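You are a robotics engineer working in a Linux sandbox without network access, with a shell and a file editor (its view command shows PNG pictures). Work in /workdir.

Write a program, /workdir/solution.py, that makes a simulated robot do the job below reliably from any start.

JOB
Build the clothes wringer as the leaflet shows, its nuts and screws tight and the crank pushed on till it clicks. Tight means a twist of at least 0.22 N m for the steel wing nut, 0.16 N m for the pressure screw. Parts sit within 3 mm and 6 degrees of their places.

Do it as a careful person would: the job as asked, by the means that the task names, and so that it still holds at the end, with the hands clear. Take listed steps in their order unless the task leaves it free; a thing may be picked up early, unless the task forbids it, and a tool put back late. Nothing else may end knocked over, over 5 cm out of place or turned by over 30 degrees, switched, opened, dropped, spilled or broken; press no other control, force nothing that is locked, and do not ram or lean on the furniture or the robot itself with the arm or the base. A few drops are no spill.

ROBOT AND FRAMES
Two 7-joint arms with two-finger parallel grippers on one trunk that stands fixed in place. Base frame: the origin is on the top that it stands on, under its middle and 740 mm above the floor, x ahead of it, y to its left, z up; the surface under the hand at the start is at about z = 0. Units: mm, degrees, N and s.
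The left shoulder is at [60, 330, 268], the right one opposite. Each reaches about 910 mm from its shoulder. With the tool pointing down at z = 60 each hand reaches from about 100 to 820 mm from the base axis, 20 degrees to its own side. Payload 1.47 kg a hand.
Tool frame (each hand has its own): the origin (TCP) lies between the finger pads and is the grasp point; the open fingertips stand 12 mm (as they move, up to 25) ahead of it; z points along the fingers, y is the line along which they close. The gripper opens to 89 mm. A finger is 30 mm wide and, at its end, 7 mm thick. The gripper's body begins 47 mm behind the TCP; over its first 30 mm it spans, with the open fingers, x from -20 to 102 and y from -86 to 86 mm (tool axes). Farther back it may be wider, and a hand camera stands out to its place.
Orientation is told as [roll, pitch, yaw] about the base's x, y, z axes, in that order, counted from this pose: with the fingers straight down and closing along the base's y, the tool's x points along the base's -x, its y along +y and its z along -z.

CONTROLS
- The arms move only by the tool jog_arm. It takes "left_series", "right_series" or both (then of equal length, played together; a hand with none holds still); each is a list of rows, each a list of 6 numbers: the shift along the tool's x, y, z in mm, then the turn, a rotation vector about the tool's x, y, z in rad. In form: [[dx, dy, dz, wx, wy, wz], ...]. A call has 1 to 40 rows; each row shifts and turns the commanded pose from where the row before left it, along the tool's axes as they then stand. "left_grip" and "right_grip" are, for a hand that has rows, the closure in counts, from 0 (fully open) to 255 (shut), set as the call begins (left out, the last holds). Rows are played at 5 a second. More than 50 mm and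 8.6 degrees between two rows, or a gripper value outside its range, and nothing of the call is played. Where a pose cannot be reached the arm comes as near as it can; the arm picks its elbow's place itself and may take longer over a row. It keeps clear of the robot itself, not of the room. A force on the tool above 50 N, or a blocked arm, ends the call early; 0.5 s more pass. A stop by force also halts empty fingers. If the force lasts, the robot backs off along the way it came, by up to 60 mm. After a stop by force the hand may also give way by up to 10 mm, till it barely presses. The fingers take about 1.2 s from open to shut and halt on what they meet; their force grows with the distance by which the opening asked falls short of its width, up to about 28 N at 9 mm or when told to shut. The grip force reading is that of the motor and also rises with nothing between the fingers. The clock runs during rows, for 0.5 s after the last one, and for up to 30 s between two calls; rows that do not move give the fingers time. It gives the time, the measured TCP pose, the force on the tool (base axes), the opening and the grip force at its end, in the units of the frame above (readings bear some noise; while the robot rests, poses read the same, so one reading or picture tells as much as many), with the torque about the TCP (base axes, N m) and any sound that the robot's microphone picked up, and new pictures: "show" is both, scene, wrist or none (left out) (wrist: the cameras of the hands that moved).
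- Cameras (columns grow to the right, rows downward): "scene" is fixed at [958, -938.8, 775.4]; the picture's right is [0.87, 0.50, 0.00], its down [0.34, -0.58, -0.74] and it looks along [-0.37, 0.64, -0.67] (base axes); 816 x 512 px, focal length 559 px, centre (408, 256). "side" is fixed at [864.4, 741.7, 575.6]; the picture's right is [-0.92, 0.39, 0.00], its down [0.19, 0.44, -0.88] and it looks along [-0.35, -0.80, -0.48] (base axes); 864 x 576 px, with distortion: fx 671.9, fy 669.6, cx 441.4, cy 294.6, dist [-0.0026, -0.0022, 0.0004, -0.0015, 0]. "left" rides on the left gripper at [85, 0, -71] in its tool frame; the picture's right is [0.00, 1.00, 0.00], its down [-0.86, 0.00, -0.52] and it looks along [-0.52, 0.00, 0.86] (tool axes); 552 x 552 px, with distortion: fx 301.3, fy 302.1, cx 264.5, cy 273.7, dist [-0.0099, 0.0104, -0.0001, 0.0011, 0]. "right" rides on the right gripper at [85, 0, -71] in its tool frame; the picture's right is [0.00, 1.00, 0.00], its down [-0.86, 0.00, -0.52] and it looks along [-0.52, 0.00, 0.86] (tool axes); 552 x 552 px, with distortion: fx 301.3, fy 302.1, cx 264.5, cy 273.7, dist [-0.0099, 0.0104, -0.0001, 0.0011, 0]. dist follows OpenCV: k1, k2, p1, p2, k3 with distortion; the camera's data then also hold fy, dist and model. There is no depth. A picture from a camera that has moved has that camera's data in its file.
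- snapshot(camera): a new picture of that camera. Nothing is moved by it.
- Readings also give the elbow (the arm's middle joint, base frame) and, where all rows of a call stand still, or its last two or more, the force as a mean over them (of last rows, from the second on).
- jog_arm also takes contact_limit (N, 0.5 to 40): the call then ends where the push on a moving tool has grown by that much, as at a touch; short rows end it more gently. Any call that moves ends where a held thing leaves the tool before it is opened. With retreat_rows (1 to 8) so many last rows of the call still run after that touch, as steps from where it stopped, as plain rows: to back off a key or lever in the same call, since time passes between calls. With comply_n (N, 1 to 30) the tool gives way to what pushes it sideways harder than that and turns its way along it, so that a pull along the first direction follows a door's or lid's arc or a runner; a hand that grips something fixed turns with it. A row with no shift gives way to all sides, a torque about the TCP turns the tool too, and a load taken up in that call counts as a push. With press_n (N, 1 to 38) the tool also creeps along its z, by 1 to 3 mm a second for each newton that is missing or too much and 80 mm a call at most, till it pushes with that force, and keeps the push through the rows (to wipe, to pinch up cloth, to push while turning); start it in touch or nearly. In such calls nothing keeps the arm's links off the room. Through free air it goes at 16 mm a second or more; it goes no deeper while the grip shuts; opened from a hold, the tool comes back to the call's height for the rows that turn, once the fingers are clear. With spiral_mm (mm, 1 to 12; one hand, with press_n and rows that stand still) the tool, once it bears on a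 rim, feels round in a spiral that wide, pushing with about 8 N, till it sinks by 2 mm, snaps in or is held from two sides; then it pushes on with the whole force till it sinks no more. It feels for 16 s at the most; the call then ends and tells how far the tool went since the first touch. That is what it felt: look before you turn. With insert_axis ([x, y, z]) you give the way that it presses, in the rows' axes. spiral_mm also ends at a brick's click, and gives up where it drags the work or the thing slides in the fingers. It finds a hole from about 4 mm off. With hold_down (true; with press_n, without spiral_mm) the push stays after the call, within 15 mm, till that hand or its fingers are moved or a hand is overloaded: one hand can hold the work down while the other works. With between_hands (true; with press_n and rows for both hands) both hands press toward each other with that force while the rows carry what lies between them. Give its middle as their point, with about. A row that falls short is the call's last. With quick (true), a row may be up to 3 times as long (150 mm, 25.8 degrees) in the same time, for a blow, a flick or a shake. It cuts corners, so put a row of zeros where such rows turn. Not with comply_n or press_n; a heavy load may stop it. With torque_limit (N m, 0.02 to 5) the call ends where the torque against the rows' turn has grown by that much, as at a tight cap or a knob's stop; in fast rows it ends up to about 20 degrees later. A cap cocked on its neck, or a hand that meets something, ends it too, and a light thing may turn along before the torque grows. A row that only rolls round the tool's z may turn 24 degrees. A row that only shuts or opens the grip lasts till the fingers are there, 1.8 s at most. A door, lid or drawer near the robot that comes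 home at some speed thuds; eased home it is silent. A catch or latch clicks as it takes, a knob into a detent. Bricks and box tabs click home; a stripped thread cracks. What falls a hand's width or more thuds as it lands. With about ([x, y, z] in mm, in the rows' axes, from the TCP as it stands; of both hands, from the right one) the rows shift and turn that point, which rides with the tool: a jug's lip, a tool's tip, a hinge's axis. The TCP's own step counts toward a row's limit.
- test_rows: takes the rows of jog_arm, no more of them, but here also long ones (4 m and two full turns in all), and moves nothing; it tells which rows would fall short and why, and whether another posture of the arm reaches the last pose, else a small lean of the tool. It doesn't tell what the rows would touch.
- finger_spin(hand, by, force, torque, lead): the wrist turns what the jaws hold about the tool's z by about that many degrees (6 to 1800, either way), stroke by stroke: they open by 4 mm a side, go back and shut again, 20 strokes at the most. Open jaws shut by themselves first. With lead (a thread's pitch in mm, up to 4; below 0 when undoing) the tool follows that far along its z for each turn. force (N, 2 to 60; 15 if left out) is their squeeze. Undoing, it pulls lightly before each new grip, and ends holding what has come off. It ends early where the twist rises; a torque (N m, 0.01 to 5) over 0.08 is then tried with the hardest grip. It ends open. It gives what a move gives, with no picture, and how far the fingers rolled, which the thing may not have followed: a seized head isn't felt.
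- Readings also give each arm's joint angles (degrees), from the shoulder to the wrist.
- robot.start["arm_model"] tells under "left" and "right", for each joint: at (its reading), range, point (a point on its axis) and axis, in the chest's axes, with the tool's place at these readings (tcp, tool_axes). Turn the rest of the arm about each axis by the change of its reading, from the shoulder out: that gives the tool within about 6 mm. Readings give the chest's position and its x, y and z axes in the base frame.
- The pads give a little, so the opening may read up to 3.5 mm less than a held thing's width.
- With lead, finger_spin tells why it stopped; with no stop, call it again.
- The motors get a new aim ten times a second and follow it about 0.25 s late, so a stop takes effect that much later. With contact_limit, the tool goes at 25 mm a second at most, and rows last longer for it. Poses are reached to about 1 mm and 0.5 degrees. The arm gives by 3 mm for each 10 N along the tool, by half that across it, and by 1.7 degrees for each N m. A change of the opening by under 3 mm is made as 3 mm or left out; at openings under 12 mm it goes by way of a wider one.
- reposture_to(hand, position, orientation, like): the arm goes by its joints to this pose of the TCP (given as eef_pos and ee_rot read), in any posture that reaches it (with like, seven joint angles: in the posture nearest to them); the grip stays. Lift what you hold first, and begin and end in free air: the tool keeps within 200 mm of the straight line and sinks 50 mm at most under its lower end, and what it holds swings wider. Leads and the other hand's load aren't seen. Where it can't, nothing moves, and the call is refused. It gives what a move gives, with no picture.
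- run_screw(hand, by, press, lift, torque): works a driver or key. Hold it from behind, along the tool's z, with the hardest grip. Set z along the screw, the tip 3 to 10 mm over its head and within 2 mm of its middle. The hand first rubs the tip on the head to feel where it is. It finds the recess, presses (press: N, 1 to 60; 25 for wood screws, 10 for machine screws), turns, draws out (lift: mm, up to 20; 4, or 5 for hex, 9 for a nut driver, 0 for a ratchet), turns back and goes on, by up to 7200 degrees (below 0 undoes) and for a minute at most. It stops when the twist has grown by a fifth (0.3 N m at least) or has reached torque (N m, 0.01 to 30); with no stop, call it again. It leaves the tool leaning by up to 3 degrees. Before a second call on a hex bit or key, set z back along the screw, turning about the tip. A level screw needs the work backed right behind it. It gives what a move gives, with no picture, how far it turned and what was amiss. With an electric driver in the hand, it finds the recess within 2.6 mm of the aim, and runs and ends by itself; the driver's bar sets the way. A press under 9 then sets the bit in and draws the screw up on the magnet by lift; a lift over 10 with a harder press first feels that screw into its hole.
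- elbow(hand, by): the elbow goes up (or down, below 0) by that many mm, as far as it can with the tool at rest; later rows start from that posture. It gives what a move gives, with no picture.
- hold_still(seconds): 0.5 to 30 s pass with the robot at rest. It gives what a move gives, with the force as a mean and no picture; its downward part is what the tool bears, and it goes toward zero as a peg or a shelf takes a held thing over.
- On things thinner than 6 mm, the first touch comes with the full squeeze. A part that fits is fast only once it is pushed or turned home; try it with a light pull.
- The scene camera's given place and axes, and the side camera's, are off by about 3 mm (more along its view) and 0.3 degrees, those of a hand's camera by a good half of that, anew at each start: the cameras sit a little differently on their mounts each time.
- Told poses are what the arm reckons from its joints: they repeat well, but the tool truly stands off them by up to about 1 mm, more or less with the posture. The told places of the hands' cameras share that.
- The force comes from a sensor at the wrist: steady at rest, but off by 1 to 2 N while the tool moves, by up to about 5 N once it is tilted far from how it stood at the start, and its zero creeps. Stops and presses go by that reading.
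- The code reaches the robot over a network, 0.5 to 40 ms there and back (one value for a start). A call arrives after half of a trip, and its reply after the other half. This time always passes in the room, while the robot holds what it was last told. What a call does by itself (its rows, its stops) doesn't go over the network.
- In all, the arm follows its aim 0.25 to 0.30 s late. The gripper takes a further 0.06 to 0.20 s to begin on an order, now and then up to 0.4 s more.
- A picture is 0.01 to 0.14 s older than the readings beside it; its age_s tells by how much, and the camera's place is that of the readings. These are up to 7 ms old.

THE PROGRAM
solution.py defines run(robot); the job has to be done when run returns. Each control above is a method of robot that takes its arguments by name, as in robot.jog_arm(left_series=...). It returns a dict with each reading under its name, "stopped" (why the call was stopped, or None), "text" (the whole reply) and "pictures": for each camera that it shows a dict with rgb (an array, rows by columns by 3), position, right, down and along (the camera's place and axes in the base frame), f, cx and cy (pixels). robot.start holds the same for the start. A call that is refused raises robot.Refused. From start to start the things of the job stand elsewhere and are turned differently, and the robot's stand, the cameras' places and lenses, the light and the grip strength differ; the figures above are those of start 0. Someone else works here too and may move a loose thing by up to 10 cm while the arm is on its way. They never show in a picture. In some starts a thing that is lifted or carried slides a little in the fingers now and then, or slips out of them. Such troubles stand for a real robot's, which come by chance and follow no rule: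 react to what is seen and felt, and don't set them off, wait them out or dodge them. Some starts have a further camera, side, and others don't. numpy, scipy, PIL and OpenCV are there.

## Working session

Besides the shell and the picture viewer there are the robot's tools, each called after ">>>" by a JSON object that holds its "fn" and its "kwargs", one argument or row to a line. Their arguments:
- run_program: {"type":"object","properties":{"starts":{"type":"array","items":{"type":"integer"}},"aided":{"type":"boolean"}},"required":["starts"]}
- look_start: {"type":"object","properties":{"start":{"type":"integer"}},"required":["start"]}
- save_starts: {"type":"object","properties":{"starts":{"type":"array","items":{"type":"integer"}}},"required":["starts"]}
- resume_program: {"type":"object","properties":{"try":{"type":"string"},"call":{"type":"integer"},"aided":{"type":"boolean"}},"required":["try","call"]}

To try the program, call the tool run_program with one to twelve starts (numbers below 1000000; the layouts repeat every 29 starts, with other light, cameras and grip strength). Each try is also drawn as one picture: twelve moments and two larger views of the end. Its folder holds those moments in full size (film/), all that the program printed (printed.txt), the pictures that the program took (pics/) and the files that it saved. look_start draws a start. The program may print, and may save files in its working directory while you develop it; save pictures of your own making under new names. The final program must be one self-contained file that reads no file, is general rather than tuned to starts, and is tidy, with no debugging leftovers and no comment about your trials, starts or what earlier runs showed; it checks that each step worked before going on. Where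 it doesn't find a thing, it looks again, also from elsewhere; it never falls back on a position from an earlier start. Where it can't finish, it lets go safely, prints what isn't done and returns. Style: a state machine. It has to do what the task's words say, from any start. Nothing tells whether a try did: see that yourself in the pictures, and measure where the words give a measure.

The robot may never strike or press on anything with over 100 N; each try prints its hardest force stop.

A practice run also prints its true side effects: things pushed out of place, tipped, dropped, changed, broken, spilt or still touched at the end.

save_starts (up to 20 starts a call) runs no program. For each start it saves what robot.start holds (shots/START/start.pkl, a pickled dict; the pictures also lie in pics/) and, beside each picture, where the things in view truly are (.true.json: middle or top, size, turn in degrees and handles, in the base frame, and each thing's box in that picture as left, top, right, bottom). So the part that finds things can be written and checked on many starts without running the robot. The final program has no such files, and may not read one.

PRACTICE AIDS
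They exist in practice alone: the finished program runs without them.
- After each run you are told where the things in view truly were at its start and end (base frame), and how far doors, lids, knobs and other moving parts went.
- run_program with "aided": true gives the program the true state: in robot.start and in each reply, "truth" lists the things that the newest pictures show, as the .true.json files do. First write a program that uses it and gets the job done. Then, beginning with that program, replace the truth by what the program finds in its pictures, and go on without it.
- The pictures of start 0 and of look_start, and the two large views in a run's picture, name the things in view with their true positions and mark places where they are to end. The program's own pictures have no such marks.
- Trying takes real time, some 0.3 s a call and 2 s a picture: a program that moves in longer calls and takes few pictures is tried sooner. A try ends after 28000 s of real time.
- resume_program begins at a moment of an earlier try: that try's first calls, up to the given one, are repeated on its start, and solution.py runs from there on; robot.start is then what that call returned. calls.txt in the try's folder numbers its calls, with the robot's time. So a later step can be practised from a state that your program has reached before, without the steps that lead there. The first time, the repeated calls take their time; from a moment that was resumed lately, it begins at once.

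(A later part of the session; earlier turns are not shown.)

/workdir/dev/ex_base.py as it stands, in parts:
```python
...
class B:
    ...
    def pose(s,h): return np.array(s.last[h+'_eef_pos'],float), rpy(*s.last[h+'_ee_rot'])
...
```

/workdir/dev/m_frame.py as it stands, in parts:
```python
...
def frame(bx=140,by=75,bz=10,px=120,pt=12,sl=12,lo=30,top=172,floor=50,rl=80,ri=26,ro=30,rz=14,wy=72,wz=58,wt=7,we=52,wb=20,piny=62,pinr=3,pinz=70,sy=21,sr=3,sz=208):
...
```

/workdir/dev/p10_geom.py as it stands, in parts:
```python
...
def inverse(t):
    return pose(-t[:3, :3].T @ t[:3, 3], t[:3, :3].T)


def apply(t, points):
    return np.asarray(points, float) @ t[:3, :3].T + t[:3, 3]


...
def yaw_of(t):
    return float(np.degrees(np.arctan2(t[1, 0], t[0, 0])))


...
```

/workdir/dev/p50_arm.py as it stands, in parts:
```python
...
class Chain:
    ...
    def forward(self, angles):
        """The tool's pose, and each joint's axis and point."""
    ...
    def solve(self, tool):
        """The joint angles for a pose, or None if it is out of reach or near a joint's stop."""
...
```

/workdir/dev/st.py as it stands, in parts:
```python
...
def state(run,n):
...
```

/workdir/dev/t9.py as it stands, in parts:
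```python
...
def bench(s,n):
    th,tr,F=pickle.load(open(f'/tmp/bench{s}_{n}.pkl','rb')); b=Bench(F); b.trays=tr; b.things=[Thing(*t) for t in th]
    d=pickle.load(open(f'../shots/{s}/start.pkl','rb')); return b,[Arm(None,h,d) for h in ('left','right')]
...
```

```bash
cd /workdir/dev; cat tail.py build.py st.py lg.sh x2.py x4.py show.py; cat t41.py
```

```text
# ======== dev hooks
import pickle, os, glob, time, traceback
np.set_printoptions(precision=2, suppress=True, linewidth=170)
DEV = dict(calls=0, shots=[], n=0, last=None)
class _Robot:
    def __init__(s, r): s._r = r; s.start = r.start; s.Refused = r.Refused
    def __getattr__(s, k):
        f = getattr(s._r, k)
        def g(**a):
            DEV['calls'] += 1
            rep = f(**a)
            if k != 'snapshot':
                extra = [l for l in rep['text'].split('\n') if not l.startswith(('t:', 'left_', 'right_', 'chest', 'left joints', 'right joints')) and l.strip()]
                if any('leant' in e for e in extra): print('   joints', rep['left_joint angles'], rep['right_joint angles'])
                if k == 'elbow': print('   elbow', a, '->', rep[a['hand'] + '_elbow'])
                if extra or (rep['stopped'] and 'asked' not in rep['stopped']): print('   #%d' % DEV['calls'], k, (rep['stopped'] or '').replace("the force on the tool changed by as much as was asked; the commanded pose now lies on the row's line, as far along as the tool got", 'CONTACT'), [e[:200] for e in extra if rep['stopped'] is None or rep['stopped'] not in e])
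                DEV['t'] = rep['t']; DEV['rep'] = rep
                if rep['t'] > globals().get('T_MAX', 1e9): raise SystemError('dev time cap')
            if rep.get('truth'): DEV['truth'] = rep['truth']; DEV['truth_no'] = DEV['calls']
            return rep
        return g
_look = Arm.look
def _lk(s):
    pic = s.robot.snapshot(camera=s.side)['pictures'][s.side]
    v = View(pic, s.opening, s.mount, s.shift); v.no = DEV['calls']; v.side = s.side; v.file = os.path.abspath('v%04d.pkl' % v.no)
    pickle.dump(dict(pic=pic, opening=s.opening, mount=s.mount, shift=s.shift, side=s.side, state=DEV.get('state'), truth=DEV.get('truth') if DEV.get('truth_no') == v.no else None), open('v%04d.pkl' % v.no, 'wb'))
    return v
Arm.look = _lk
def _name(shape): return next((k for k, v in SHAPES.items() if v is shape), '?')
_refine = refine
def refine(views, shape, where, prior, doubt, others=(), *a, **k):
    out = _refine(views, shape, where, prior, doubt, others, *a, **k)
    if not DEV.get('quiet'):
        v = views[-1]
        DEV.setdefault('fits', []).append(dict(no=v.no, kind=_name(shape), where=out, prior=prior, doubt=doubt, others=[(_name(a), b) for a, b in others], state=DEV.get('state')))
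        print('    fit v%d %s d' % (v.no, _name(shape)), untwist(inverse(prior) @ out) * [1, 1, 1, 57.3, 57.3, 57.3], 'like %.2f' % (likeness(v, shape, out, others) or -1))
    return out
def _quiet(f):
    def g(*a, **k):
        q = DEV.get('quiet'); DEV['quiet'] = True
        try: return f(*a, **k)
        finally: DEV['quiet'] = q
    return g
_ti = Bench.take_in
def _take_in(s, sightings):
    before = list(s.things); _ti(s, sightings)
    print('    took in', [(t.kind, round(l, 2), t.pose[:3, 3].round().tolist()) for l, t in sightings if t in s.things and t not in before], 'missing', s.missing())
Bench.take_in = _take_in
_insp = Job.inspect
def _inspect(s, seat):
    w, l = _insp(s, seat); print('    INSPECT', s.step.name, 'like %.2f' % l, untwist(inverse(seat) @ w) * [1, 1, 1, 57.3, 57.3, 57.3]); return w, l
Job.inspect = _inspect
_vs = Vice.shift
def _vshift(s, shifts):
    _vs(s, shifts); print('    vice', np.round(shifts, 1).tolist(), s.forces.round(1).tolist(), [apply(a.pose, (-15.5, 0, fingertip(a.opening))).round(1).tolist() for a in s.arms])
Vice.shift = _vshift
Bench.sightings = _quiet(Bench.sightings); Bench.review = _quiet(Bench.review)
_travel = Arm.travel
def _tr(s, goal, *a, **k):
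    _travel(s, goal, *a, **k); DEV.setdefault('elbow', []).append((DEV['calls'], s.side, s.read('elbow'))); DEV.setdefault('lag', []).append((DEV['calls'], s.side, untwist(inverse(goal) @ s.pose) * [1, 1, 1, 57.3, 57.3, 57.3], bool(s.load)))
Arm.travel = _tr
_play = Way.play
def _wp(s, poses, opening=None, rest=2, **limit):
    out = _play(s, poses, opening, rest, **limit)
    print('     %s t%.0f h %.1f/%.1f' % ('STOP' if out else '    ', DEV.get('t', 0), s.height, s.told), 'off', s.offset.round(1), 'want', s.wanted.round(1), 'F', s.force.round(1), 'T', s.torque, ('spin %.0f w %.1f' % (s.spin, s.arm.opening)) if s.spin else '')
    return out
Way.play = _wp
_NM = {'drip pan': 'pan', 'brass bearing': 'bearing', 'saddle block': 'saddle', 'coil spring': 'spring', 'pressure bar': 'bar', 'top beam': 'beam', 'steel wing nut': 'nut', 'pressure screw': 'screw', 'feed board': 'board', 'wringer frame': 'frame'}
def _truth(job):
    if DEV.get('truth') and job.thing:
        c = [t for t in DEV['truth'] if _NM.get(t['name'], t['name']) == job.thing.kind]
        if c:
            t = min(c, key=lambda t: np.linalg.norm(np.array(t['centre']) - job.thing.pose[:3, 3]))
            f = [t for t in DEV['truth'] if t['name'] == 'wringer frame']
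            print('    TRUTH', job.thing.kind, 'in frame', apply(inverse(job.bench.frame), t['centre']).round(1), 'yaw', t.get('yaw'), 'tilt', t.get('tilt'), 'minus mine', (t['centre'] - job.thing.pose[:3, 3]).round(1), 'frame err', f and (f[0]['centre'] - job.bench.frame[:3, 3])[:2].round(1), round(yaw_of(job.bench.frame), 1))
def _dump(job):
    def enc(v):
        if isinstance(v, (Plan, Way)): return (type(v).__name__, v.arm.side, {k: x for k, x in vars(v).items() if k != 'arm'})
        return v
    d = dict(job={k: enc(v) for k, v in vars(job).items() if k not in ('robot', 'arms', 'left', 'right', 'todo')}, todo=[s.name for s in job.todo],
             arms={a.side: dict(aim=a.aim, mount=a.mount, shift=a.shift, load=a.load and (_name(a.load[0]), a.load[1]), told_opening=a.told_opening) for a in job.arms},
             readings={k: v for k, v in job.left.readings.items() if k not in ('pictures', 'truth')}, calls=DEV['calls'])
    return d
class _U(pickle.Unpickler):
    def find_class(s, m, n): return globals()[n] if n in ('Bench', 'Thing', 'Grip', 'Plan', 'Step') else super().find_class(m, n)
def _plain(o):
    if isinstance(o, View): return {'__view': getattr(o, 'file', None)}
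    if type(o).__name__ in ('Bench', 'Thing', 'Grip', 'Step', 'Hunt'):
        if id(o) not in _plain.m: _plain.m[id(o)] = {'__cls': type(o).__name__}; _plain.m[id(o)].update({k: _plain(v) for k, v in vars(o).items()})
        return _plain.m[id(o)]
    if isinstance(o, dict): return {k: _plain(v) for k, v in o.items()}
    if isinstance(o, (list, tuple)): return type(o)(_plain(v) for v in o)
    return o
def _view(f):
    d = pickle.load(open(f, 'rb')); v = View(d['pic'], d['opening'], d['mount'], d['shift']); v.file = f; v.no = int(f[-8:-4]); return v
def _unplain(o):
    if isinstance(o, dict) and '__view' in o: return _view(os.path.join(os.path.dirname(RESUME), os.path.basename(o['__view'])) if not os.path.exists(o['__view']) else o['__view'])
    if isinstance(o, dict) and '__cls' in o:
        if id(o) not in _unplain.m:
            x = object.__new__(globals()[o['__cls']]); _unplain.m[id(o)] = x
            vars(x).update({k: _unplain(v) for k, v in o.items() if k != '__cls'})
        return _unplain.m[id(o)]
    if isinstance(o, dict): return {k: _unplain(v) for k, v in o.items()}
    if isinstance(o, (list, tuple)): return type(o)(_unplain(v) for v in o)
    return o
def _wrap(name):
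    f = getattr(Job, name)
    def g(s):
        DEV['state'] = (name, s.todo[0].name if s.todo else None)
        _plain.m = {}
        pickle.dump(dict(_plain(_dump(s)), state=name), open('s%04d.pkl' % DEV['calls'], 'wb'))
        pickle.dump(DEV.get('fits', []), open('fits.pkl', 'wb'))
        print('[%d t=%.0f r=%.0f] %s: %s' % (DEV['calls'], DEV.get('t', 0), time.time() - DEV['t0'], name, DEV['state'][1]),
              (s.plan.arm.side, s.plan.grip.pose[:3, 3], round(s.plan.grip.cost, 1), s.plan.opening, s.plan.release, s.step.lasting, round(tilt_of(s.plan.goal))) if name == 'approach' else (s.arm.opening, s.arm.wrench) if name == 'carry' else '')
        if STOP and (name, DEV['state'][1]) == STOP: return None
        out = f(s)
        if name in ('check', 'approach'): _truth(s)
        return out
    g.__name__ = name
    setattr(Job, name, g)
for _n in STATES: _wrap(_n) if hasattr(Job, _n) else None
def run(robot):
    import contextlib
    with open('log.txt', 'w', buffering=1) as log, contextlib.redirect_stdout(log): _run(robot)
    print(open('log.txt').read().strip().split('\n')[-1])
def _run(robot):
    DEV['t0'] = time.time()
    r = _Robot(robot); first = None
    if RESUME:
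        _unplain.m = {}; raw = pickle.load(open(RESUME, 'rb')); d = _unplain(raw)
        r.start = {**d['readings'], **robot.start}; DEV['calls'] = d['calls']
    job = Job(r)
    if RESUME:
        for k, v in d['job'].items():
            if isinstance(v, tuple) and v and isinstance(v[0], str) and v[0] in ('Plan', 'Way'):
                o = object.__new__(globals()[v[0]]); vars(o).update(v[2], arm=getattr(job, v[1])); v = o
            setattr(job, k, v)
        job.todo = [s for s in STEPS if s.name in d['todo']]
        if job.step and job.step.lasting and job.todo and job.step.name == job.todo[0].name: job.step = job.todo[0]
        if job.way: job.way.step = job.step
        for a in job.arms:
            vars(a).update(d['arms'][a.side]); a.load = a.load and (SHAPES[a.load[0]], a.load[1])
        Job.wake = lambda s: getattr(s, FIRST or d['state'])
    try:
        if 'EXTRA' in globals(): EXTRA(job)
        job.run()
    except Exception:
        traceback.print_exc(file=__import__('sys').stdout)
    pickle.dump(DEV.get('fits', []), open('fits.pkl', 'wb'))
    pickle.dump(DEV.get('lag', []), open('lag.pkl', 'wb')); pickle.dump(DEV.get('elbow', []), open('elbow.pkl', 'wb'))
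    print('END', DEV.get('state'), 'calls', DEV['calls'], 't', DEV.get('t'), 'real', round(time.time() - DEV['t0']))
import sys,glob,argparse
a=argparse.ArgumentParser(); a.add_argument('--resume'); a.add_argument('--stop'); a.add_argument('--first'); a.add_argument('--extra'); a.add_argument('--skip',type=int,default=0); a.add_argument('--final',action='store_true'); a=a.parse_args()
src='\n\n'.join(open(f).read().strip('\n')+'\n' for f in sorted(glob.glob('/workdir/dev/p[0-9][0-9]_*.py')))
if not a.final:
    res=None
    if a.resume: r,c=a.resume.split(':'); res=f'/workdir/runs/{r}/s{int(c):04d}.pkl'; open(res)
    src+=f"\nRESUME={res!r}; STOP={tuple(a.stop.split(':')) if a.stop else None!r}; FIRST={a.first!r}; SKIP={a.skip}\n"
    src+="STATES='wake find_frame survey choose search approach take carry insert try_beside thread tighten let_go grip_anew hang_crank press_crank check recover finish give_up put_down'.split()\n"
    if a.extra: src+='\n'+open('/workdir/dev/'+a.extra).read()
    src+=open('/workdir/dev/tail.py').read()
compile(src,'solution.py','exec'); open('/workdir/solution.py','w').write(src); print(len(src.split('\n')),'lines')
from lib import *
def _unplain(o,m):
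    if isinstance(o, dict) and '__view' in o: return view(m['run'],int(o['__view'][-8:-4])) if os.path.exists(f"/workdir/runs/{m['run']}/v{o['__view'][-8:-4]}.pkl") else None
    if isinstance(o, dict) and '__cls' in o:
        if id(o) not in m:
            x = object.__new__(globals()[o['__cls']]); m[id(o)] = x
            vars(x).update({k: _unplain(v,m) for k, v in o.items() if k != '__cls'})
        return m[id(o)]
    if isinstance(o, dict): return {k: _unplain(v,m) for k, v in o.items()}
    if isinstance(o, (list, tuple)): return type(o)(_unplain(v,m) for v in o)
    return o
def state(run,n):
    raw=pickle.load(open(f'/workdir/runs/{run}/s{n:04d}.pkl','rb')); d=_unplain(raw,{'run':run})
    class R: start=d['readings']; Refused=KeyError
    job=Job(R)
    for k, v in d['job'].items():
        if isinstance(v, tuple) and v and isinstance(v[0], str) and v[0] in ('Plan', 'Way'):
            o = object.__new__(globals()[v[0]]); vars(o).update(v[2], arm=getattr(job, v[1])); v = o
        setattr(job, k, v)
    job.todo = [s for s in STEPS if s.name in d['todo']]
    for a in job.arms:
        vars(a).update(d['arms'][a.side]); a.load = a.load and (SHAPES[a.load[0]], a.load[1])
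    return job
#!/bin/bash
# lg.sh RUN FROM TO [all]
awk -v a=$2 -v b=$3 '/^\[[0-9]+ t=/{n=substr($1,2)+0} n>=a && n<=b' /workdir/runs/$1/log.txt | grep -vE "CONTACT${4:+|^    fit}" | sed -E 's/ r=[0-9]+//; s/  +/ /g; s/want \[[^]]*\]//; s/np.float64//; s/array//g; s/\[ /[/g; s/ \]/]/g' | cut -c1-170
import os
START = int(os.getcwd().split('start')[-1].split('_')[0]) if 'start' in os.getcwd() else 0
CR = 'bearing roller board crank'
SUB = {26: CR, 6: 'bearing roller crank', 4: CR, 8: 'bearing roller saddle spring', 10: 'beam nut', 15: 'beam screw', 2: 'beam nut',
       22: 'board', 14: 'board', 5: 'board', 23: 'board', 0: 'board', 9: 'board', 3: 'board', 1: 'board'}
T_MAX = 700
def EXTRA(job):
    job.todo = [s for s in STEPS if s.kind.split()[-1] in SUB.get(START, 'board').split()]
_choose = Job.choose
def _ch(s):
    if s.todo and s.todo[0].kind == 'board' and not any(t.kind == 'bar' and t.seat is not None for t in s.bench.things):
        have = [t.kind for t in s.bench.things if t.seat is not None]
        s.bench.things += [Thing(t.kind, s.bench.frame @ t.goals[0], t.goals[0]) for t in STEPS if t.kind in ('crank roller', 'bar', 'beam') and t.kind not in have]
    return _choose(s)
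Job.choose = _ch
T_MAX = 2000
from lib import *
import argparse
a=argparse.ArgumentParser(); a.add_argument('items',nargs='+'); a.add_argument('-s',type=float,default=1); a.add_argument('-m',type=float); a.add_argument('-c',type=int,default=3); a.add_argument('-p',action='store_true'); a=a.parse_args()
ims=[]
for it in a.items:
    r,ns=it.split(':')
    for n in ns.split(','): ims.append(shown(r,int(n),a.s,a.m,a.p))
montage(ims,a.c,'/workdir/pics/m.png')
from lib import *
from st import *
import re,copy
for run in ('016_start14','016_start3','016_start9','016_start23','018_start4','018_start26','018_start6'):
    L=open(f'/workdir/runs/{run}/log.txt').read()
    n=int(re.findall(r'\[(\d+) t=\d+ r=\d+\] approach: crank \(',L)[-1])
    j=state(run,n); th=j.thing; j.bench.failed=[]
    out=[]
    for x in (171,168,166.5,165):
        st=copy.copy(STEPS[-1]); st.goals=[pose((x,0,110),rot(X,s-90)) for s in (0,8,16,24,32)]; st.rims=(181.6-x,)
        f=make_plan(j.bench,j.arms,[th],st)
        out.append(f and (f[1].arm.side,round(90-tilt_of(f[1].goal)),f[1].grip.pose[:3,3].round().tolist(),f[1].opening))
    print(run,out)
```

```bash
cd /workdir/dev; cat lib.py; grep -n "crank (" ../runs/019_start27/log.txt | cut -c1-200; grep -n -B1 -A0 "leant" ../runs/019_start27/log.txt | cut -c1-260 | head -60
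```

```text
import glob,pickle,time,os
for _f in sorted(glob.glob('/workdir/dev/p[0-9][0-9]_*.py')): exec(compile(open(_f).read(),_f,'exec'))
from tools import montage
def mk(shot,mount=np.eye(4)): return View(shot['pic'],shot['read'][shot['cam']+'_grip_width'],mount,np.eye(4))
def draw(v,items,scale=2,margin=None,others=()):
    im=cv2.resize(v.rgb.clip(0,255).astype(np.uint8),None,fx=scale,fy=scale,interpolation=cv2.INTER_CUBIC); al=[]
    for k,(sh,T) in enumerate(items):
        P,_=v.edges(sh,T,others); uv=v.project(apply(T,P)); al.append(uv)
        for u in uv: cv2.circle(im,tuple(((u+.5)*scale*8-4).round().astype(int)),8,[(255,0,255),(0,255,255),(255,255,0)][k%3],-1,cv2.LINE_AA,3)
    al=np.vstack(al) if al else []
    if len(al) and margin is not None:
        a=np.maximum((al.min(0)-margin)*scale,0).astype(int); b=((al.max(0)+margin)*scale).astype(int); im=im[a[1]:b[1],a[0]:b[0]]
    return im
np.set_printoptions(precision=2,suppress=True,linewidth=160)
def view(run,no):
    d=pickle.load(open(f'/workdir/runs/{run}/v{no:04d}.pkl','rb')); return View(d['pic'],d['opening'],d['mount'],d.get('shift',np.eye(4)))
def fits(run): return pickle.load(open(f'/workdir/runs/{run}/fits.pkl','rb'))
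def shown(run,no,scale=2,margin=None,plain=False):
    v=view(run,no); im=cv2.resize(v.rgb.clip(0,255).astype(np.uint8),None,fx=scale,fy=scale,interpolation=cv2.INTER_CUBIC); al=[]
    for k,f in enumerate([f for f in fits(run) if f['no']==no and f['kind'] in SHAPES]):
        P,_=v.edges(SHAPES[f['kind']],f['where'],[(SHAPES[a],b) for a,b in f['others'] if a in SHAPES]); uv=v.project(apply(f['where'],P))
        if f['kind']!='frame' or not al: al.append(uv)
        if not plain:
          for u in uv: cv2.circle(im,tuple(((u+.5)*scale*8-4).round().astype(int)),8,[(255,0,255),(0,255,255),(255,255,0)][k%3],-1,cv2.LINE_AA,3)
    al=np.vstack(al) if al else []
    if len(al) and margin is not None:
        a=np.maximum((al.min(0)-margin)*scale,0).astype(int); b=((al.max(0)+margin)*scale).astype(int); im=im[a[1]:b[1],a[0]:b[0]]
    cv2.putText(im,f'{run[4:]} {no}',(3,14),0,.5,(255,255,0),1)
    return im
733:[613 t=1316 r=5662] approach: crank ('right', array([ 0.  , 18.72, 22.1 ]), 1.1, 24.0, 0.0, True, 82)
747:[620 t=1329 r=5729] carry: crank (11.3, array([-0.5 , -0.5 , -2.8 ,  0.15, -0.08, -0.02]))
754:[622 t=1336 r=5752] carry: crank (11.3, array([-0.43,  0.02, -2.8 , -0.03, -0.23,  0.04]))
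760:[624 t=1339 r=5764] carry: crank (11.3, array([-0.22, -0.11, -2.82, -0.05, -0.19,  0.02]))
767:[626 t=1342 r=5774] carry: crank (11.3, array([-0.31, -0.02, -3.03, -0.05, -0.22,  0.02]))
798:[640 t=1366 r=5890] carry: crank (11.3, array([-0.8 ,  0.  , -2.8 ,  0.09, -0.11, -0.05]))
828:[654 t=1387 r=6011] carry: crank (11.3, array([-0.6 , -0.3 , -2.6 ,  0.12, -0.1 , -0.02]))
741-   joints [5.1, 13.9, -6.3, 74.8, 1.4, 91.1, -1.0] [-11.0, 35.7, 20.4, 108.3, 42.6, 39.8, 63.6]
742:   #618 jog_arm  ['the right forearm leant on something, up to 24 N']
743-   joints [5.1, 13.9, -6.3, 74.8, 1.4, 91.1, -1.0] [-11.0, 35.6, 20.4, 108.4, 42.5, 39.9, 63.6]
744:   #619 jog_arm  ['the right forearm leant on something, up to 24 N']
745-   joints [5.1, 13.9, -6.3, 74.8, 1.4, 91.1, -1.0] [-10.8, 31.9, 20.2, 109.5, 41.8, 42.9, 66.3]
746:   #620 jog_arm  ['the right forearm leant on something, up to 23 N']
--
748-   joints [5.1, 13.9, -6.3, 74.8, 1.4, 91.1, -1.0] [-28.0, -37.3, 81.7, 153.6, -4.8, 7.3, 66.1]
749:   #621 jog_arm stopped in row 25 (right hand): the arm was blocked; the commanded pose is now the measured one ['the right wrist leant on something, up to 46 N', 'hardest press of base, trunk or arm so far: 35 N', 'stops so far: 1']
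--
752-   joints [5.1, 13.9, -6.3, 74.8, 1.4, 91.1, -1.0] [-28.0, -37.3, 81.8, 153.6, -4.8, 7.3, 66.1]
753:   #622 jog_arm  ['the right wrist leant on something, up to 7 N', 'hardest press of base, trunk or arm so far: 35 N', 'stops so far: 1']
--
755-   joints [5.1, 13.9, -6.3, 74.8, 1.4, 91.1, -1.0] [-26.0, -37.6, 80.2, 154.5, -4.7, 7.5, 65.6]
756:   #623 jog_arm stopped in row 8 (right hand): the arm was blocked; the commanded pose is now the measured one ['the right wrist leant on something, up to 65 N', 'hardest press of base, trunk or arm so far: 35 N', 'stops so far: 2']
--
761-   joints [5.1, 13.9, -6.3, 74.8, 1.4, 91.1, -1.0] [-27.1, -37.9, 81.0, 154.1, -4.6, 6.8, 66.3]
762:   #625 jog_arm stopped in row 7 (right hand): the arm was blocked (hand on something outside); the commanded pose is now the measured one ['the right wrist leant on something, up to 55 N', 'hardest press of base, trunk or arm so far: 35 N', 'stops so far:
--
765-   joints [5.1, 13.9, -6.3, 74.8, 1.4, 91.1, -1.0] [-27.0, -37.9, 80.9, 154.2, -4.6, 6.8, 66.2]
766:   #626 jog_arm  ['the right wrist leant on something, up to 12 N', 'hardest press of base, trunk or arm so far: 35 N', 'stops so far: 3']
--
768-   joints [5.1, 13.9, -6.3, 74.8, 1.4, 91.1, -1.0] [-9.2, 28.5, 17.4, 109.4, 42.6, 46.5, 66.9]
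769:   #627 jog_arm  ['the right wrist leant on something, up to 6 N', 'hardest press of base, trunk or arm so far: 35 N', 'stops so far: 3']
--
784-   joints [5.1, 13.9, -6.3, 74.8, 1.4, 91.1, -1.0] [-9.2, 32.5, 18.1, 110.8, 46.6, 38.6, 61.8]
785:   #635 jog_arm  ['the right forearm leant on something, up to 25 N', 'hardest press of base, trunk or arm so far: 35 N', 'stops so far: 3']
--
787-   joints [5.1, 13.9, -6.3, 74.8, 1.4, 91.1, -1.0] [-9.4, 33.0, 18.1, 110.4, 47.1, 37.7, 60.9]
788:   #636 jog_arm  ['the right forearm leant on something, up to 47 N', 'hardest press of base, trunk or arm so far: 47 N', 'stops so far: 3']
--
790-   joints [5.1, 13.9, -6.3, 74.8, 1.4, 91.1, -1.0] [-9.3, 33.0, 18.1, 110.4, 47.1, 37.3, 61.0]
791:   #637 jog_arm stopped in row 3 (right hand): the arm was blocked (forearm on something outside); the commanded pose is now the measured one ['the right forearm leant on something, up to 54 N', 'hardest press of base, trunk or arm so far: 54 N', 'stops so
--
795-   joints [5.1, 13.9, -6.3, 74.8, 1.4, 91.1, -1.0] [-8.5, 29.4, 18.0, 112.2, 46.0, 40.4, 64.4]
796:   #639 jog_arm  ['the right forearm leant on something, up to 8 N', 'hardest press of base, trunk or arm so far: 54 N', 'stops so far: 4']
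--
814-   joints [5.1, 13.9, -6.3, 74.8, 1.4, 91.1, -1.0] [-8.8, 32.3, 17.7, 110.8, 47.3, 38.6, 61.1]
815:   #649 jog_arm  ['the right forearm leant on something, up to 28 N', 'hardest press of base, trunk or arm so far: 54 N', 'stops so far: 4']
--
817-   joints [5.1, 13.9, -6.3, 74.8, 1.4, 91.1, -1.0] [-9.0, 32.7, 17.7, 110.5, 47.8, 37.6, 60.3]
818:   #650 jog_arm  ['the right forearm leant on something, up to 50 N', 'hardest press of base, trunk or arm so far: 54 N', 'stops so far: 4']
--
820-   joints [5.1, 13.9, -6.3, 74.8, 1.4, 91.1, -1.0] [-9.0, 32.7, 17.7, 110.4, 47.8, 37.2, 60.3]
821:   #651 jog_arm stopped in row 3 (right hand): the arm was blocked (forearm on something outside); the commanded pose is now the measured one ['the right forearm leant on something, up to 59 N', 'hardest press of base, trunk or arm so far: 59 N', 'stops so
--
825-   joints [5.1, 13.9, -6.3, 74.8, 1.4, 91.0, -1.0] [-8.2, 29.6, 17.6, 112.0, 46.4, 40.9, 63.6]
826:   #653 jog_arm  ['the right forearm leant on something, up to 7 N', 'hardest press of base, trunk or arm so far: 59 N', 'stops so far: 5']
--
844-   joints [5.0, 13.9, -6.3, 74.8, 1.4, 91.0, -1.1] [-8.6, 32.5, 17.3, 110.6, 47.7, 39.2, 60.7]
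845:   #663 jog_arm  ['the right forearm leant on something, up to 23 N', 'hardest press of base, trunk or arm so far: 59 N', 'stops so far: 5']
--
847-   joints [5.0, 13.9, -6.3, 74.8, 1.4, 91.0, -1.0] [-8.7, 32.8, 17.3, 110.3, 48.1, 38.4, 59.9]
848:   #664 jog_arm  ['the right forearm leant on something, up to 43 N', 'hardest press of base, trunk or arm so far: 59 N', 'stops so far: 5']
--
850-   joints [5.0, 13.9, -6.3, 74.8, 1.4, 91.0, -1.0] [-8.7, 32.9, 17.3, 110.3, 48.2, 38.1, 59.8]
851:   #665 jog_arm  ['the right forearm leant on something, up to 51 N', 'hardest press of base, trunk or arm so far: 59 N', 'stops so far: 5']
--
854-   joints [5.0, 13.9, -6.3, 74.8, 1.4, 91.0, -1.0] [-8.5, 33.4, 17.0, 110.0, 47.7, 38.5, 60.0]
855:   #666 jog_arm  ['the right forearm leant on something, up to 51 N', 'hardest press of base, trunk or arm so far: 59 N', 'stops so far: 5']
```

```bash
cd /workdir/dev; for s in 11 12 13 17 18 20 21 24 25 27 28; do echo "== $s"; grep "approach: crank (" ../runs/019_start$s/log.txt | cut -c1-200; grep -c leant ../runs/019_start$s/log.txt; done; grep -n -B1 -A0 "leant" ../runs/019_start28/log.txt | cut -c1-260 | head -20
```

```text
== 11
[631 t=1335 r=5706] approach: crank ('right', array([ 0.  , 18.72, 22.1 ]), 1.1, 24.0, 0.0, True, 82)
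0
== 12
[716 t=1474 r=6373] approach: crank ('right', array([ 0.  , 18.72, 22.1 ]), 1.1, 24.0, 0.0, True, 74)
0
== 13
[649 t=1370 r=5799] approach: crank ('right', array([ 0.  , 18.72, 22.1 ]), 1.1, 24.0, 0.0, True, 74)
3
== 17
[623 t=1352 r=5597] approach: crank ('right', array([ 0.  , 18.72, 22.1 ]), 1.1, 24.0, 0.0, True, 74)
0
== 18
[855 t=1622 r=6988] approach: crank ('right', array([ 0.  , 18.72, 22.1 ]), 1.1, 24.0, 0.0, True, 82)
3
== 20
[774 t=1496 r=6472] approach: crank ('right', array([ 0.  , 18.72, 22.1 ]), 1.1, 24.0, 0.0, True, 74)
0
== 21
[719 t=1466 r=6323] approach: crank ('right', array([ 0.  , 18.72, 22.1 ]), 1.1, 24.0, 0.0, True, 82)
0
== 24
[621 t=1362 r=5790] approach: crank ('right', array([ 0.  , 18.72, 22.1 ]), 1.1, 24.0, 0.0, True, 74)
0
== 25
[596 t=1327 r=5531] approach: crank ('right', array([ 0.  , 18.72, 22.1 ]), 1.1, 24.0, 0.0, True, 74)
[608 t=1350 r=5648] approach: crank ('right', array([ 0.  , 18.72, 22.1 ]), 1.1, 24.0, 0.0, True, 74)
5
== 27
[613 t=1316 r=5662] approach: crank ('right', array([ 0.  , 18.72, 22.1 ]), 1.1, 24.0, 0.0, True, 82)
22
== 28
[675 t=1407 r=6086] approach: crank ('right', array([ 0.  , 18.72, 22.1 ]), 1.1, 24.0, 0.0, True, 82)
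2
819-   joints [4.5, 14.2, -5.7, 74.3, 1.8, 91.4, -1.4] [-26.7, -34.4, 79.8, 154.0, -23.5, 7.5, 82.5]
820:   #683 jog_arm stopped in row 23 (right hand): the arm was blocked (hand on something outside); the commanded pose is now the measured one ['the right wrist leant on something, up to 35 N', 'stops so far: 1']
--
825-   joints [4.5, 14.2, -5.7, 74.3, 1.8, 91.4, -1.4] [-29.6, -35.1, 82.6, 153.9, -23.8, 6.4, 83.2]
826:   #685 jog_arm  ['the right wrist leant on something, up to 21 N', 'stops so far: 1']
```

```bash
cd /workdir/dev; for s in 13 18 25; do echo "== $s"; grep -n -B1 -A0 "leant" ../runs/019_start$s/log.txt | cut -c1-220 | head -20; done; python - <<'E'
from lib import *
from st import *
j=state('019_start27',613)
print(j.bench.frame[:3,3], yaw_of(j.bench.frame), j.thing.pose[:3,3], yaw_of(j.thing.pose))
ch=j.right.chain
print(j.right.readings['arm_model']['right'])
for q in ([-11.0, 35.7, 20.4, 108.3, 42.6, 39.8, 63.6],[-28.0, -37.3, 81.7, 153.6, -4.8, 7.3, 66.1]):
    T,ax,pts=ch.forward(np.array(q))
    print(T.round(2)); print(pts.round()); print(ax.round(2)); print('in frame',apply(inverse(j.bench.frame),pts).round())
    print('solve',ch.solve(T))
E
```

```text
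== 13
782-   joints [1.0, 14.3, -1.4, 73.9, 0.5, 91.7, -0.2] [-16.2, 38.5, 27.9, 107.8, 35.1, 37.7, 67.7]
783:   #656 jog_arm  ['the right forearm leant on something, up to 10 N']
784-   joints [1.0, 14.3, -1.4, 73.9, 0.5, 91.7, -0.2] [-15.9, 38.6, 27.8, 107.7, 34.7, 37.9, 67.8]
785:   #657 jog_arm  ['the right forearm leant on something, up to 11 N']
786-   joints [1.0, 14.3, -1.4, 73.9, 0.5, 91.7, -0.2] [-16.5, 34.8, 28.0, 108.0, 35.0, 41.4, 69.8]
787:   #658 jog_arm  ['the right forearm leant on something, up to 7 N']
== 18
1056-   joints [1.8, 15.2, -2.3, 72.7, 0.6, 92.4, -0.3] [-3.3, 35.0, 13.4, 107.2, 47.7, 41.7, 61.2]
1057:   #860 jog_arm  ['the right forearm leant on something, up to 20 N']
1058-   joints [1.8, 15.2, -2.3, 72.7, 0.6, 92.4, -0.3] [-3.3, 35.0, 13.3, 107.2, 47.9, 41.2, 61.1]
1059:   #861 jog_arm  ['the right forearm leant on something, up to 24 N']
1060-   joints [1.8, 15.2, -2.3, 72.7, 0.6, 92.4, -0.3] [-3.0, 31.4, 12.8, 108.3, 46.4, 44.2, 64.3]
1061:   #862 jog_arm  ['the right forearm leant on something, up to 23 N']
== 25
713-   joints [-9.0, 14.7, 11.3, 73.5, -3.0, 92.2, 1.9] [-14.8, 37.3, 27.2, 108.1, 37.9, 34.9, 69.6]
714:   #601 jog_arm  ['the right forearm leant on something, up to 29 N']
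715-   joints [-9.0, 14.7, 11.3, 73.5, -3.0, 92.2, 1.9] [-14.7, 37.4, 27.3, 108.1, 37.9, 35.2, 69.6]
716:   #602 jog_arm  ['the right forearm leant on something, up to 31 N', 'hardest press of base, trunk or arm so far: 31 N']
--
719-   joints [-9.0, 14.7, 11.3, 73.5, -3.0, 92.2, 1.9] [-14.7, 37.4, 27.3, 108.1, 37.9, 35.2, 69.6]
720:   #603 jog_arm  ['the right forearm leant on something, up to 24 N', 'hardest press of base, trunk or arm so far: 31 N']
721-   joints [-9.0, 14.7, 11.3, 73.5, -3.0, 92.2, 1.9] [-14.7, 37.2, 27.3, 108.2, 37.9, 35.2, 69.6]
722:   #604 jog_arm  ['the right forearm leant on something, up to 23 N', 'hardest press of base, trunk or arm so far: 31 N']
723-   joints [-9.0, 14.7, 11.3, 73.5, -3.0, 92.2, 1.9] [-16.6, 34.5, 27.2, 110.1, 38.4, 37.8, 69.2]
724:   #605 jog_arm  ['the right forearm leant on something, up to 13 N', 'hardest press of base, trunk or arm so far: 31 N']
[ 460.45 -222.16    0.03] 89.61362864922395 [ 602.61 -172.74   15.01] -2.1459797936771006
{'at': [-63.63, -24.22, 28.23, 127.07, 11.62, 74.83, 139.39], 'range': [[-175.0, 175.0], [-116.0, 118.0], [-175.0, 175.0], [-3.0, 181.0], [-175.0, 175.0], [-95.0, 178.0], [-175.0, 175.0]], 'point': [[60.0, -330.0, 0.0], [60.0, -330.0, 0.0], [6.6, -222.3, 267.2], [47.6, -249.1, 286.2], [323.8, -465.4, 270.0], [323.8, -465.4, 270.0], [381.5, -514.8, 173.1]], 'axis': [[0.0, 0.0, 1.0], [0.896, 0.4441, 0.0], [-0.1822, 0.3676, 0.912], [0.5978, 0.7778, -0.1941], [0.7327, -0.6284, -0.2612], [0.6511, 0.759, 0.0004], [0.0005, 0.0, -1.0]], 'slides': [False, False, False, False, False, False, False], 'tcp': [381.6, -514.8, 23.3], 'tool_axes': [[-1.0, 0.0003, -0.0005], [0.0003, 1.0, 0.0], [0.0005, 0.0, -1.0]]}
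[[  -0.03   -1.      0.04  611.35]
 [  -0.79    0.04    0.61 -157.81]
 [  -0.61   -0.01   -0.79   44.  ]
 [   0.      0.      0.      1.  ]]
[[  60. -330.  268.]
 [  60. -330.  268.]
 [ 228. -363.  506.]
 [ 270. -352.  477.]
 [ 535. -280.  259.]
 [ 535. -280.  259.]
 [ 606. -250.  162.]]
[[ 0.    0.    1.  ]
 [ 0.19  0.98  0.  ]
 [ 0.57 -0.11  0.81]
 [-0.1   0.97  0.2 ]
 [ 0.59  0.22 -0.77]
 [ 0.47  0.69  0.56]
 [ 0.04  0.61 -0.79]]
in frame [[-111.  400.  267.]
 [-111.  400.  267.]
 [-142.  233.  505.]
 [-132.  190.  477.]
 [ -57.  -75.  259.]
 [ -57.  -75.  259.]
 [ -27. -145.  162.]]
solve [  6.7   34.13   0.   106.91  55.62  47.05  56.68]
[[  0.72  -0.02   0.7  399.45]
 [ -0.02  -1.    -0.01 -31.77]
 [  0.7   -0.01  -0.72 153.88]
 [  0.     0.     0.     1.  ]]
[[  60. -330.  268.]
 [  60. -330.  268.]
 [ -97. -247.  501.]
 [ -67. -203.  506.]
 [ 204.  -99.  309.]
 [ 204.  -99.  309.]
 [ 295.  -31.  261.]]
[[ 0.    0.    1.  ]
 [ 0.47  0.88  0.  ]
 [-0.54  0.28  0.8 ]
 [-0.63  0.5  -0.6 ]
 [ 0.73  0.11 -0.67]
 [-0.65  0.42 -0.63]
 [ 0.7  -0.01 -0.72]]
in frame [[-111.  400.  267.]
 [-111.  400.  267.]
 [ -29.  558.  500.]
 [  15.  529.  505.]
 [ 121.  258.  308.]
 [ 121.  258.  308.]
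 [ 190.  167.  261.]]
solve [ 50.52  -6.55   0.   146.34 -76.73  33.82 116.43]
```

```bash
cd /workdir/runs/019_start27; ls film | head -20; cat calls.txt | sed -n 615,630p | cut -c1-150
```

```text
00_0s.png
01_49s.png
02_106s.png
03_178s.png
04_253s.png
05_346s.png
06_494s.png
07_677s.png
08_884s.png
09_1089s.png
10_1277s.png
11_1473s.png
615 1321.2 s snapshot
616 1323.2 s jog_arm
617 1323.3 s snapshot
618 1326.0 s jog_arm
619 1327.6 s jog_arm
620 1329.4 s jog_arm
621 1334.9 s jog_arm
622 1336.1 s jog_arm
623 1338.0 s jog_arm
624 1339.2 s jog_arm
625 1341.0 s jog_arm
626 1342.2 s jog_arm
627 1347.4 s jog_arm
628 1347.4 s snapshot
629 1349.9 s jog_arm
630 1349.9 s snapshot
```

```bash
cd /workdir/dev; for s in 11 12 13 17 18 21 24 25 28; do echo "== $s"; grep -E "approach: crank \(|INSPECT crank l|try_beside: crank$|try_beside: crank $" ../runs/019_start$s/log.txt | cut -c1-150; done; ./lg.sh 019_start20 774 830 | head -120
```

```text
== 11
[631 t=1335 r=5706] approach: crank ('right', array([ 0.  , 18.72, 22.1 ]), 1.1, 24.0, 0.0, True, 82)
[649 t=1365 r=5828] try_beside: crank 
[656 t=1374 r=5878] try_beside: crank 
[664 t=1383 r=5937] try_beside: crank 
    INSPECT crank like 0.85 [ 3.98  0.09 -0.71  0.92  2.87  5.44]
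    INSPECT crank like 0.86 [4.89 0.52 0.31 3.01 2.05 7.14]
    INSPECT crank like 0.80 [ 0.87  0.24  1.1   1.9   0.07 -0.58]
== 12
[716 t=1474 r=6373] approach: crank ('right', array([ 0.  , 18.72, 22.1 ]), 1.1, 24.0, 0.0, True, 74)
    INSPECT crank like 0.90 [1.86 0.23 0.69 4.91 3.26 2.05]
    INSPECT crank like 0.81 [ 2.95  0.53 -1.14  0.99  2.18  3.76]
    INSPECT crank like 0.79 [ 0.21  0.11 -0.38 -0.42  0.42 -1.3 ]
== 13
[649 t=1370 r=5799] approach: crank ('right', array([ 0.  , 18.72, 22.1 ]), 1.1, 24.0, 0.0, True, 74)
[668 t=1404 r=5947] try_beside: crank 
    INSPECT crank like 0.92 [ 2.08  0.07 -0.58  8.8   2.84  3.29]
    INSPECT crank like 0.87 [ 1.86  0.   -0.1   1.14  2.31  4.71]
    INSPECT crank like 0.86 [-0.81  0.16 -0.02  0.46 -0.1  -0.66]
== 17
[623 t=1352 r=5597] approach: crank ('right', array([ 0.  , 18.72, 22.1 ]), 1.1, 24.0, 0.0, True, 74)
[641 t=1384 r=5726] try_beside: crank 
    INSPECT crank like 0.88 [ 2.41 -0.11  0.25 12.19  3.56  3.99]
    INSPECT crank like 0.87 [2.1  0.15 0.2  2.08 1.46 5.17]
    INSPECT crank like 0.82 [-0.03  0.18  0.23  0.37 -0.18 -0.92]
== 18
[855 t=1622 r=6988] approach: crank ('right', array([ 0.  , 18.72, 22.1 ]), 1.1, 24.0, 0.0, True, 82)
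    INSPECT crank like 0.91 [-1.45 -0.14 -1.71  4.5   1.22  2.41]
    INSPECT crank like 0.71 [ 4.47  0.95 -1.72  2.32  1.81  1.69]
    INSPECT crank like 0.78 [ 4.93  0.68 -1.13  2.09 -0.53 -1.5 ]
== 21
[719 t=1466 r=6323] approach: crank ('right', array([ 0.  , 18.72, 22.1 ]), 1.1, 24.0, 0.0, True, 82)
[737 t=1498 r=6435] try_beside: crank 
[745 t=1507 r=6492] try_beside: crank 
    INSPECT crank like 0.89 [ 1.86  0.13 -0.75  6.21  3.29  4.34]
    INSPECT crank like 0.85 [ 2.09 -0.17 -0.69  4.99  3.59  4.13]
    INSPECT crank like 0.80 [ 0.14  0.03 -0.32  1.38  0.03 -0.84]
== 24
[621 t=1362 r=5790] approach: crank ('right', array([ 0.  , 18.72, 22.1 ]), 1.1, 24.0, 0.0, True, 74)
    INSPECT crank like 1.01 [ 1.87  0.44 -0.63  9.68  3.06  4.51]
    INSPECT crank like 1.09 [ 1.71  0.22 -0.47  3.67  2.03  5.68]
    INSPECT crank like 1.09 [ 0.99 -0.43 -0.12  0.75  0.05 -0.03]
== 25
[596 t=1327 r=5531] approach: crank ('right', array([ 0.  , 18.72, 22.1 ]), 1.1, 24.0, 0.0, True, 74)
[608 t=1350 r=5648] approach: crank ('right', array([ 0.  , 18.72, 22.1 ]), 1.1, 24.0, 0.0, True, 74)
    INSPECT crank like 0.91 [ 1.52  0.29 -0.42  2.16  2.55  4.49]
    INSPECT crank like 0.87 [ 1.17  0.28 -1.07  1.61  2.15  4.51]
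    INSPECT crank like 0.81 [-0.21 -0.11  0.18 -0.75  0.15 -0.94]
== 28
[675 t=1407 r=6086] approach: crank ('right', array([ 0.  , 18.72, 22.1 ]), 1.1, 24.0, 0.0, True, 82)
[695 t=1444 r=6225] try_beside: crank 
[702 t=1452 r=6268] try_beside: crank 
[710 t=1462 r=6315] try_beside: crank 
    INSPECT crank like 0.93 [ 2.01  0.65 -0.02  5.43  3.06  3.39]
    INSPECT crank like 0.89 [ 0.84  0.55 -1.21  1.88  2.44  4.68]
    INSPECT crank like 0.89 [-0.75 -0.04 -0.4   2.67  0.02 -1.11]
[774 t=1496] choose: crank 
[774 t=1496] approach: crank ('right', ([0. , 18.72, 22.1]), 1.1, 24.0, 0.0, True, 74)
 fit v776 crank d [-0.32 0.11 0.2 -0.3 -0.17 0.78] like 0.57
 fit v776 crank d [-0.24 -0.29 0.58 -0.42 -0.55 0.31] like 0.56
 fit v776 crank d [0.01 0.38 0.07 0.03 -0.05 -0.18] like 0.55
 fit v778 crank d [0.41 -2.45 1.33 0.19 1.3 1.03] like 0.62
 fit v778 crank d [0.1 -0.35 0.48 -0.35 -0.08 0.36] like 0.56
 fit v778 crank d [0. 0.27 0.13 -0.01 -0.01 -0.21] like 0.55
[778 t=1503] take: crank 
[781 t=1509] carry: crank (10.8, ([0.4 , 0.4 , -0.7 , -0.1 , 0.09, 0.04]))
 elbow {'hand': 'right', 'by': 31.53214632487095} -> [12.0, -295.0, 560.0]
 fit v784 crank d [0.8 -1.46 0.99 0.11 0.21 0.13] like 0.64
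 fit v784 crank d [1.14 -3.83 2.06 -0.26 0.78 1.86] like 0.75
 fit v784 frame d [-0.38 0.09 -0.14 0.02 0.05 0.15] like 0.39
 fit v786 crank d [-0.01 -0.01 -0.07 0.07 0.05 0.12] like 0.75
 fit v786 crank d [-0.01 -0.06 -0.06 0.09 0.07 0.15] like 0.75
 fit v786 frame d [-0.47 0.85 -0.26 0.04 0.05 -0.09] like 0.39
 t1521 h 19.6/19.0 off [0.2 -0.2 -0.]  F [0.1 0.4 -0.1] T [0.02 -0.03 -0.05] 
 t1522 h 18.1/17.8 off [0.3 0.3 -0.]  F [0.2 0.2 0.1] T [0.01 -0.01 -0.03] 
 t1523 h 17.2/16.6 off [-0.5 -0.1 -0.]  F [0.1 0.1 0.1] T [-0.01 0.01 0.01] 
[789 t=1523] insert: crank 
 STOP t1525 h 16.0/15.8 off [-0.4 0.2 -0.]  F [-0.4 -0.1 0.7] T [-0. 0. -0.05] 
 t1526 h 16.0/14.9 off [-0.1 0.4 -0.]  F [-1.1 0.2 2.] T [-0.06 -0. -0.02] 
 t1527 h 15.8/13.8 off [-0.4 0.1 -0.]  F [0.8 1.4 3.7] T [-0.07 -0.06 0.01] 
[792 t=1527] try_beside: crank 
 t1528 h 20.1/20.3 off [0.2 -0.4 -0.]  F [-0.2 0.2 -0.2] T [0.02 -0.02 -0.03] 
 t1530 h 20.5/20.2 off [0.6 0.5 -0.]  F [-0. 0.1 -0.2] T [0.02 -0.02 -0.02] 
 t1531 h 19.4/19.0 off [1.5 0.6 -0.]  F [0. 0. -0.2] T [0.02 -0.02 0.01] 
 t1532 h 18.2/17.8 off [0.2 0.5 -0.]  F [0.3 0.2 0.] T [0. -0. 0.01] 
[796 t=1532] insert: crank 
 STOP t1534 h 15.8/15.6 off [0.9 1. -0.]  F [0.3 -0.6 0.7] T [0. -0.07 0.01] 
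 t1535 h 15.7/14.7 off [0.4 0.9 -0.]  F [-0. 0.2 2.4] T [-0.02 -0.09 -0.04] 
 t1536 h 15.5/13.6 off [0.3 0.7 -0.]  F [0.9 1.9 4.9] T [-0.09 -0.13 0.03] 
[799 t=1536] try_beside: crank 
 t1537 h 20.1/20.0 off [1.7 0.4 -0.]  F [0.1 0. -0.4] T [0.05 -0.08 0.03] 
 fit v801 crank d [0.01 0. 0.02 0.01 -0.02 0.04] like 0.74
 fit v801 crank d [0.02 -0.04 0. 0.01 -0.04 0.06] like 0.74
 t1539 h 19.5/19.9 off [0.9 1.3 -0.]  F [0.3 0.2 -0.5] T [0.03 -0.04 0.02] 
 t1540 h 18.8/18.7 off [0.5 1.8 -0.]  F [0.3 0.3 -0.1] T [0.02 -0.02 0.03] 
 t1541 h 17.6/17.5 off [1. 1.5 -0.]  F [0. 0.1 -0.3] T [0.05 -0.05 -0.] 
[804 t=1541] insert: crank 
 STOP t1542 h 15.5/15.3 off [1. 2. -0.]  F [-0.4 -0.3 0.7] T [-0.01 -0.04 -0.07] 
 t1544 h 15.4/14.4 off [0.8 2.2 -0.]  F [0.3 0. 2.7] T [-0.07 -0.09 -0.04] 
[806 t=1544] try_beside: crank 
 t1545 h 19.9/19.9 off [0.6 2.2 -0.]  F [0.1 0.4 -0.1] T [0.04 -0.03 -0.01] 
 t1546 h 19.4/19.8 off [1.8 1.1 -0.]  F [0.2 0.4 -0.4] T [0.04 -0.05 -0.04] 
 t1547 h 18.1/18.6 off [1.5 0.5 -0.]  F [-0.1 0. -0.1] T [0.02 -0.03 -0.01] 
 t1548 h 18.2/17.4 off [1.5 0.5 -0.]  F [-0.1 0. -0.] T [0.03 -0.02 -0.] 
[810 t=1548] insert: crank 
 STOP t1550 h 15.4/15.3 off [1.5 -0.4 -0.]  F [0.2 -1.2 1.] T [-0.03 -0.04 0.07] 
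 t1551 h 15.3/14.3 off [1.6 -0.4 -0.]  F [-1.1 -0.8 2.1] T [-0.05 -0.05 0.03] 
 t1552 h 15.3/13.2 off [1.5 -0.3 -0.]  F [0.5 -0.7 3.6] T [-0.08 -0.09 0.05] 
[813 t=1552] try_beside: crank 
 t1554 h 19.8/19.8 off [1.4 0.2 -0.]  F [-0.1 -0.1 -0.2] T [0.04 -0.04 -0.] 
 t1555 h 19.7/19.7 off [1.8 0.7 -0.]  F [-0.1 -0.2 -0.3] T [0.03 -0.04 0.05] 
 t1556 h 18.2/18.5 off [1.8 1.1 -0.]  F [-0.1 -0. -0.] T [0. 0. 0.] 
 t1557 h 18.3/17.3 off [1.8 1.2 -0.]  F [-0.1 -0. 0.1] T [0.02 -0.03 -0.01] 
[817 t=1557] insert: crank 
 STOP t1558 h 15.5/15.4 off [1.5 0.4 -0.]  F [-0.1 -0.7 1.1] T [-0.03 -0.01 -0.01] 
 t1560 h 15.5/14.4 off [1.3 0.5 -0.]  F [0.6 -0.4 2.8] T [-0.08 -0.07 0.] 
[819 t=1560] try_beside: crank 
 t1561 h 20.1/20.0 off [1.5 0.4 -0.]  F [0. -0. 0.2] T [0. 0.02 -0.01] 
 fit v821 crank d [0.03 0.11 -0.07 0.03 -0.1 0.04] like 0.74
 fit v821 crank d [0.03 0.08 -0.06 -0.02 -0.16 0.04] like 0.74
 t1562 h 19.8/19.9 off [3. -0.9 -0.]  F [-0.1 -0.1 0.4] T [-0.04 0.06 0.02] 
 t1564 h 19.1/18.7 off [2.6 0.7 -0.]  F [0.1 -0. 0.3] T [-0.01 0.02 0.01] 
 t1565 h 17.5/17.5 off [3.6 -0.4 -0.]  F [-0.1 0. 0.] T [0.03 -0.01 -0.01] 
[824 t=1565] insert: crank 
 STOP t1566 h 15.5/15.3 off [3.2 0.5 -0.]  F [-0.4 -0.4 1.2] T [-0.05 0.01 -0.05] 
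 t1568 h 15.5/14.4 off [3. 0.7 -0.]  F [0.3 -0.2 2.9] T [-0.1 -0.04 -0.02] 
[826 t=1568] try_beside: crank 
 t1569 h 19.5/20.0 off [3.2 0.5 -0.]  F [-0.2 0.2 -0.1] T [0. -0.01 -0.05] 
 t1570 h 20.4/19.9 off [0.9 -0.7 -0.]  F [0. -0.2 -0.1] T [0.02 -0.01 0.03] 
 t1571 h 18.9/18.7 off [0.7 -1.2 -0.]  F [0. -0.1 0.] T [0.02 0. -0.] 
 t1572 h 17.5/17.5 off [0.4 -1.7 -0.]  F [-0.1 -0. 0.3] T [-0.01 0.01 0.02] 
[830 t=1572] insert: crank 
 STOP t1574 h 15.3/15.2 off [0.2 -0.3 -0.]  F [-0.1 -0.6 0.9] T [-0.03 -0.01 -0.03] 
 t1575 h 15.3/14.2 off [0.3 -0.2 -0.]  F [-1.3 -0.1 2.3] T [-0.07 -0. -0.04] 
 t1576 h 15.3/13.1 off [0.1 -0.3 -0.]  F [0.8 1.8 5.2] T [-0.1 -0.07 0.03] 
```

```bash
ls /workdir /workdir/pics | head -80; ls /workdir/dev
```

```text
/workdir:
dev
pics
runs
shots
solution.py
start0
tab.py

/workdir/pics:
leaf.png
m.png
m2.png
m3.png
build.py
crop.py
e1.py
e2.py
e3.py
e4.py
ed.py
ev1.py
ev2.py
ev3.py
ex1.py
ex2.py
ex_base.py
fake.py
frame.pkl
fz.sh
lg.sh
lib.py
m2.py
m3.py
m4.py
m5.py
m6.py
m_frame.py
mfit.py
old1
old2
old3
p10_geom.py
p20_shape.py
p30_parts.py
p40_vision.py
p50_arm.py
p60_plan.py
p65_way.py
p70_job.py
show.py
st.py
t1.py
t10.py
t11.py
t12.py
t13.py
t14.py
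t15.py
t16.py
t17.py
t18.py
t19.py
t2.py
t20.py
t21.py
t22.py
t23.py
t24.py
t25.py
t26.py
t27.py
t28.py
t3.py
t30.py
t31.py
t32.py
t33.py
t34.py
t35.py
t36.py
t37.py
t38.py
t39.py
t4.py
t40.py
t41.py
t42.py
t43.py
t44.py
t45.py
t46.py
t5.py
t6.py
t7.py
t8.py
t9.py
tail.py
tools.py
x1.py
x2.py
x3.py
x4.py
```

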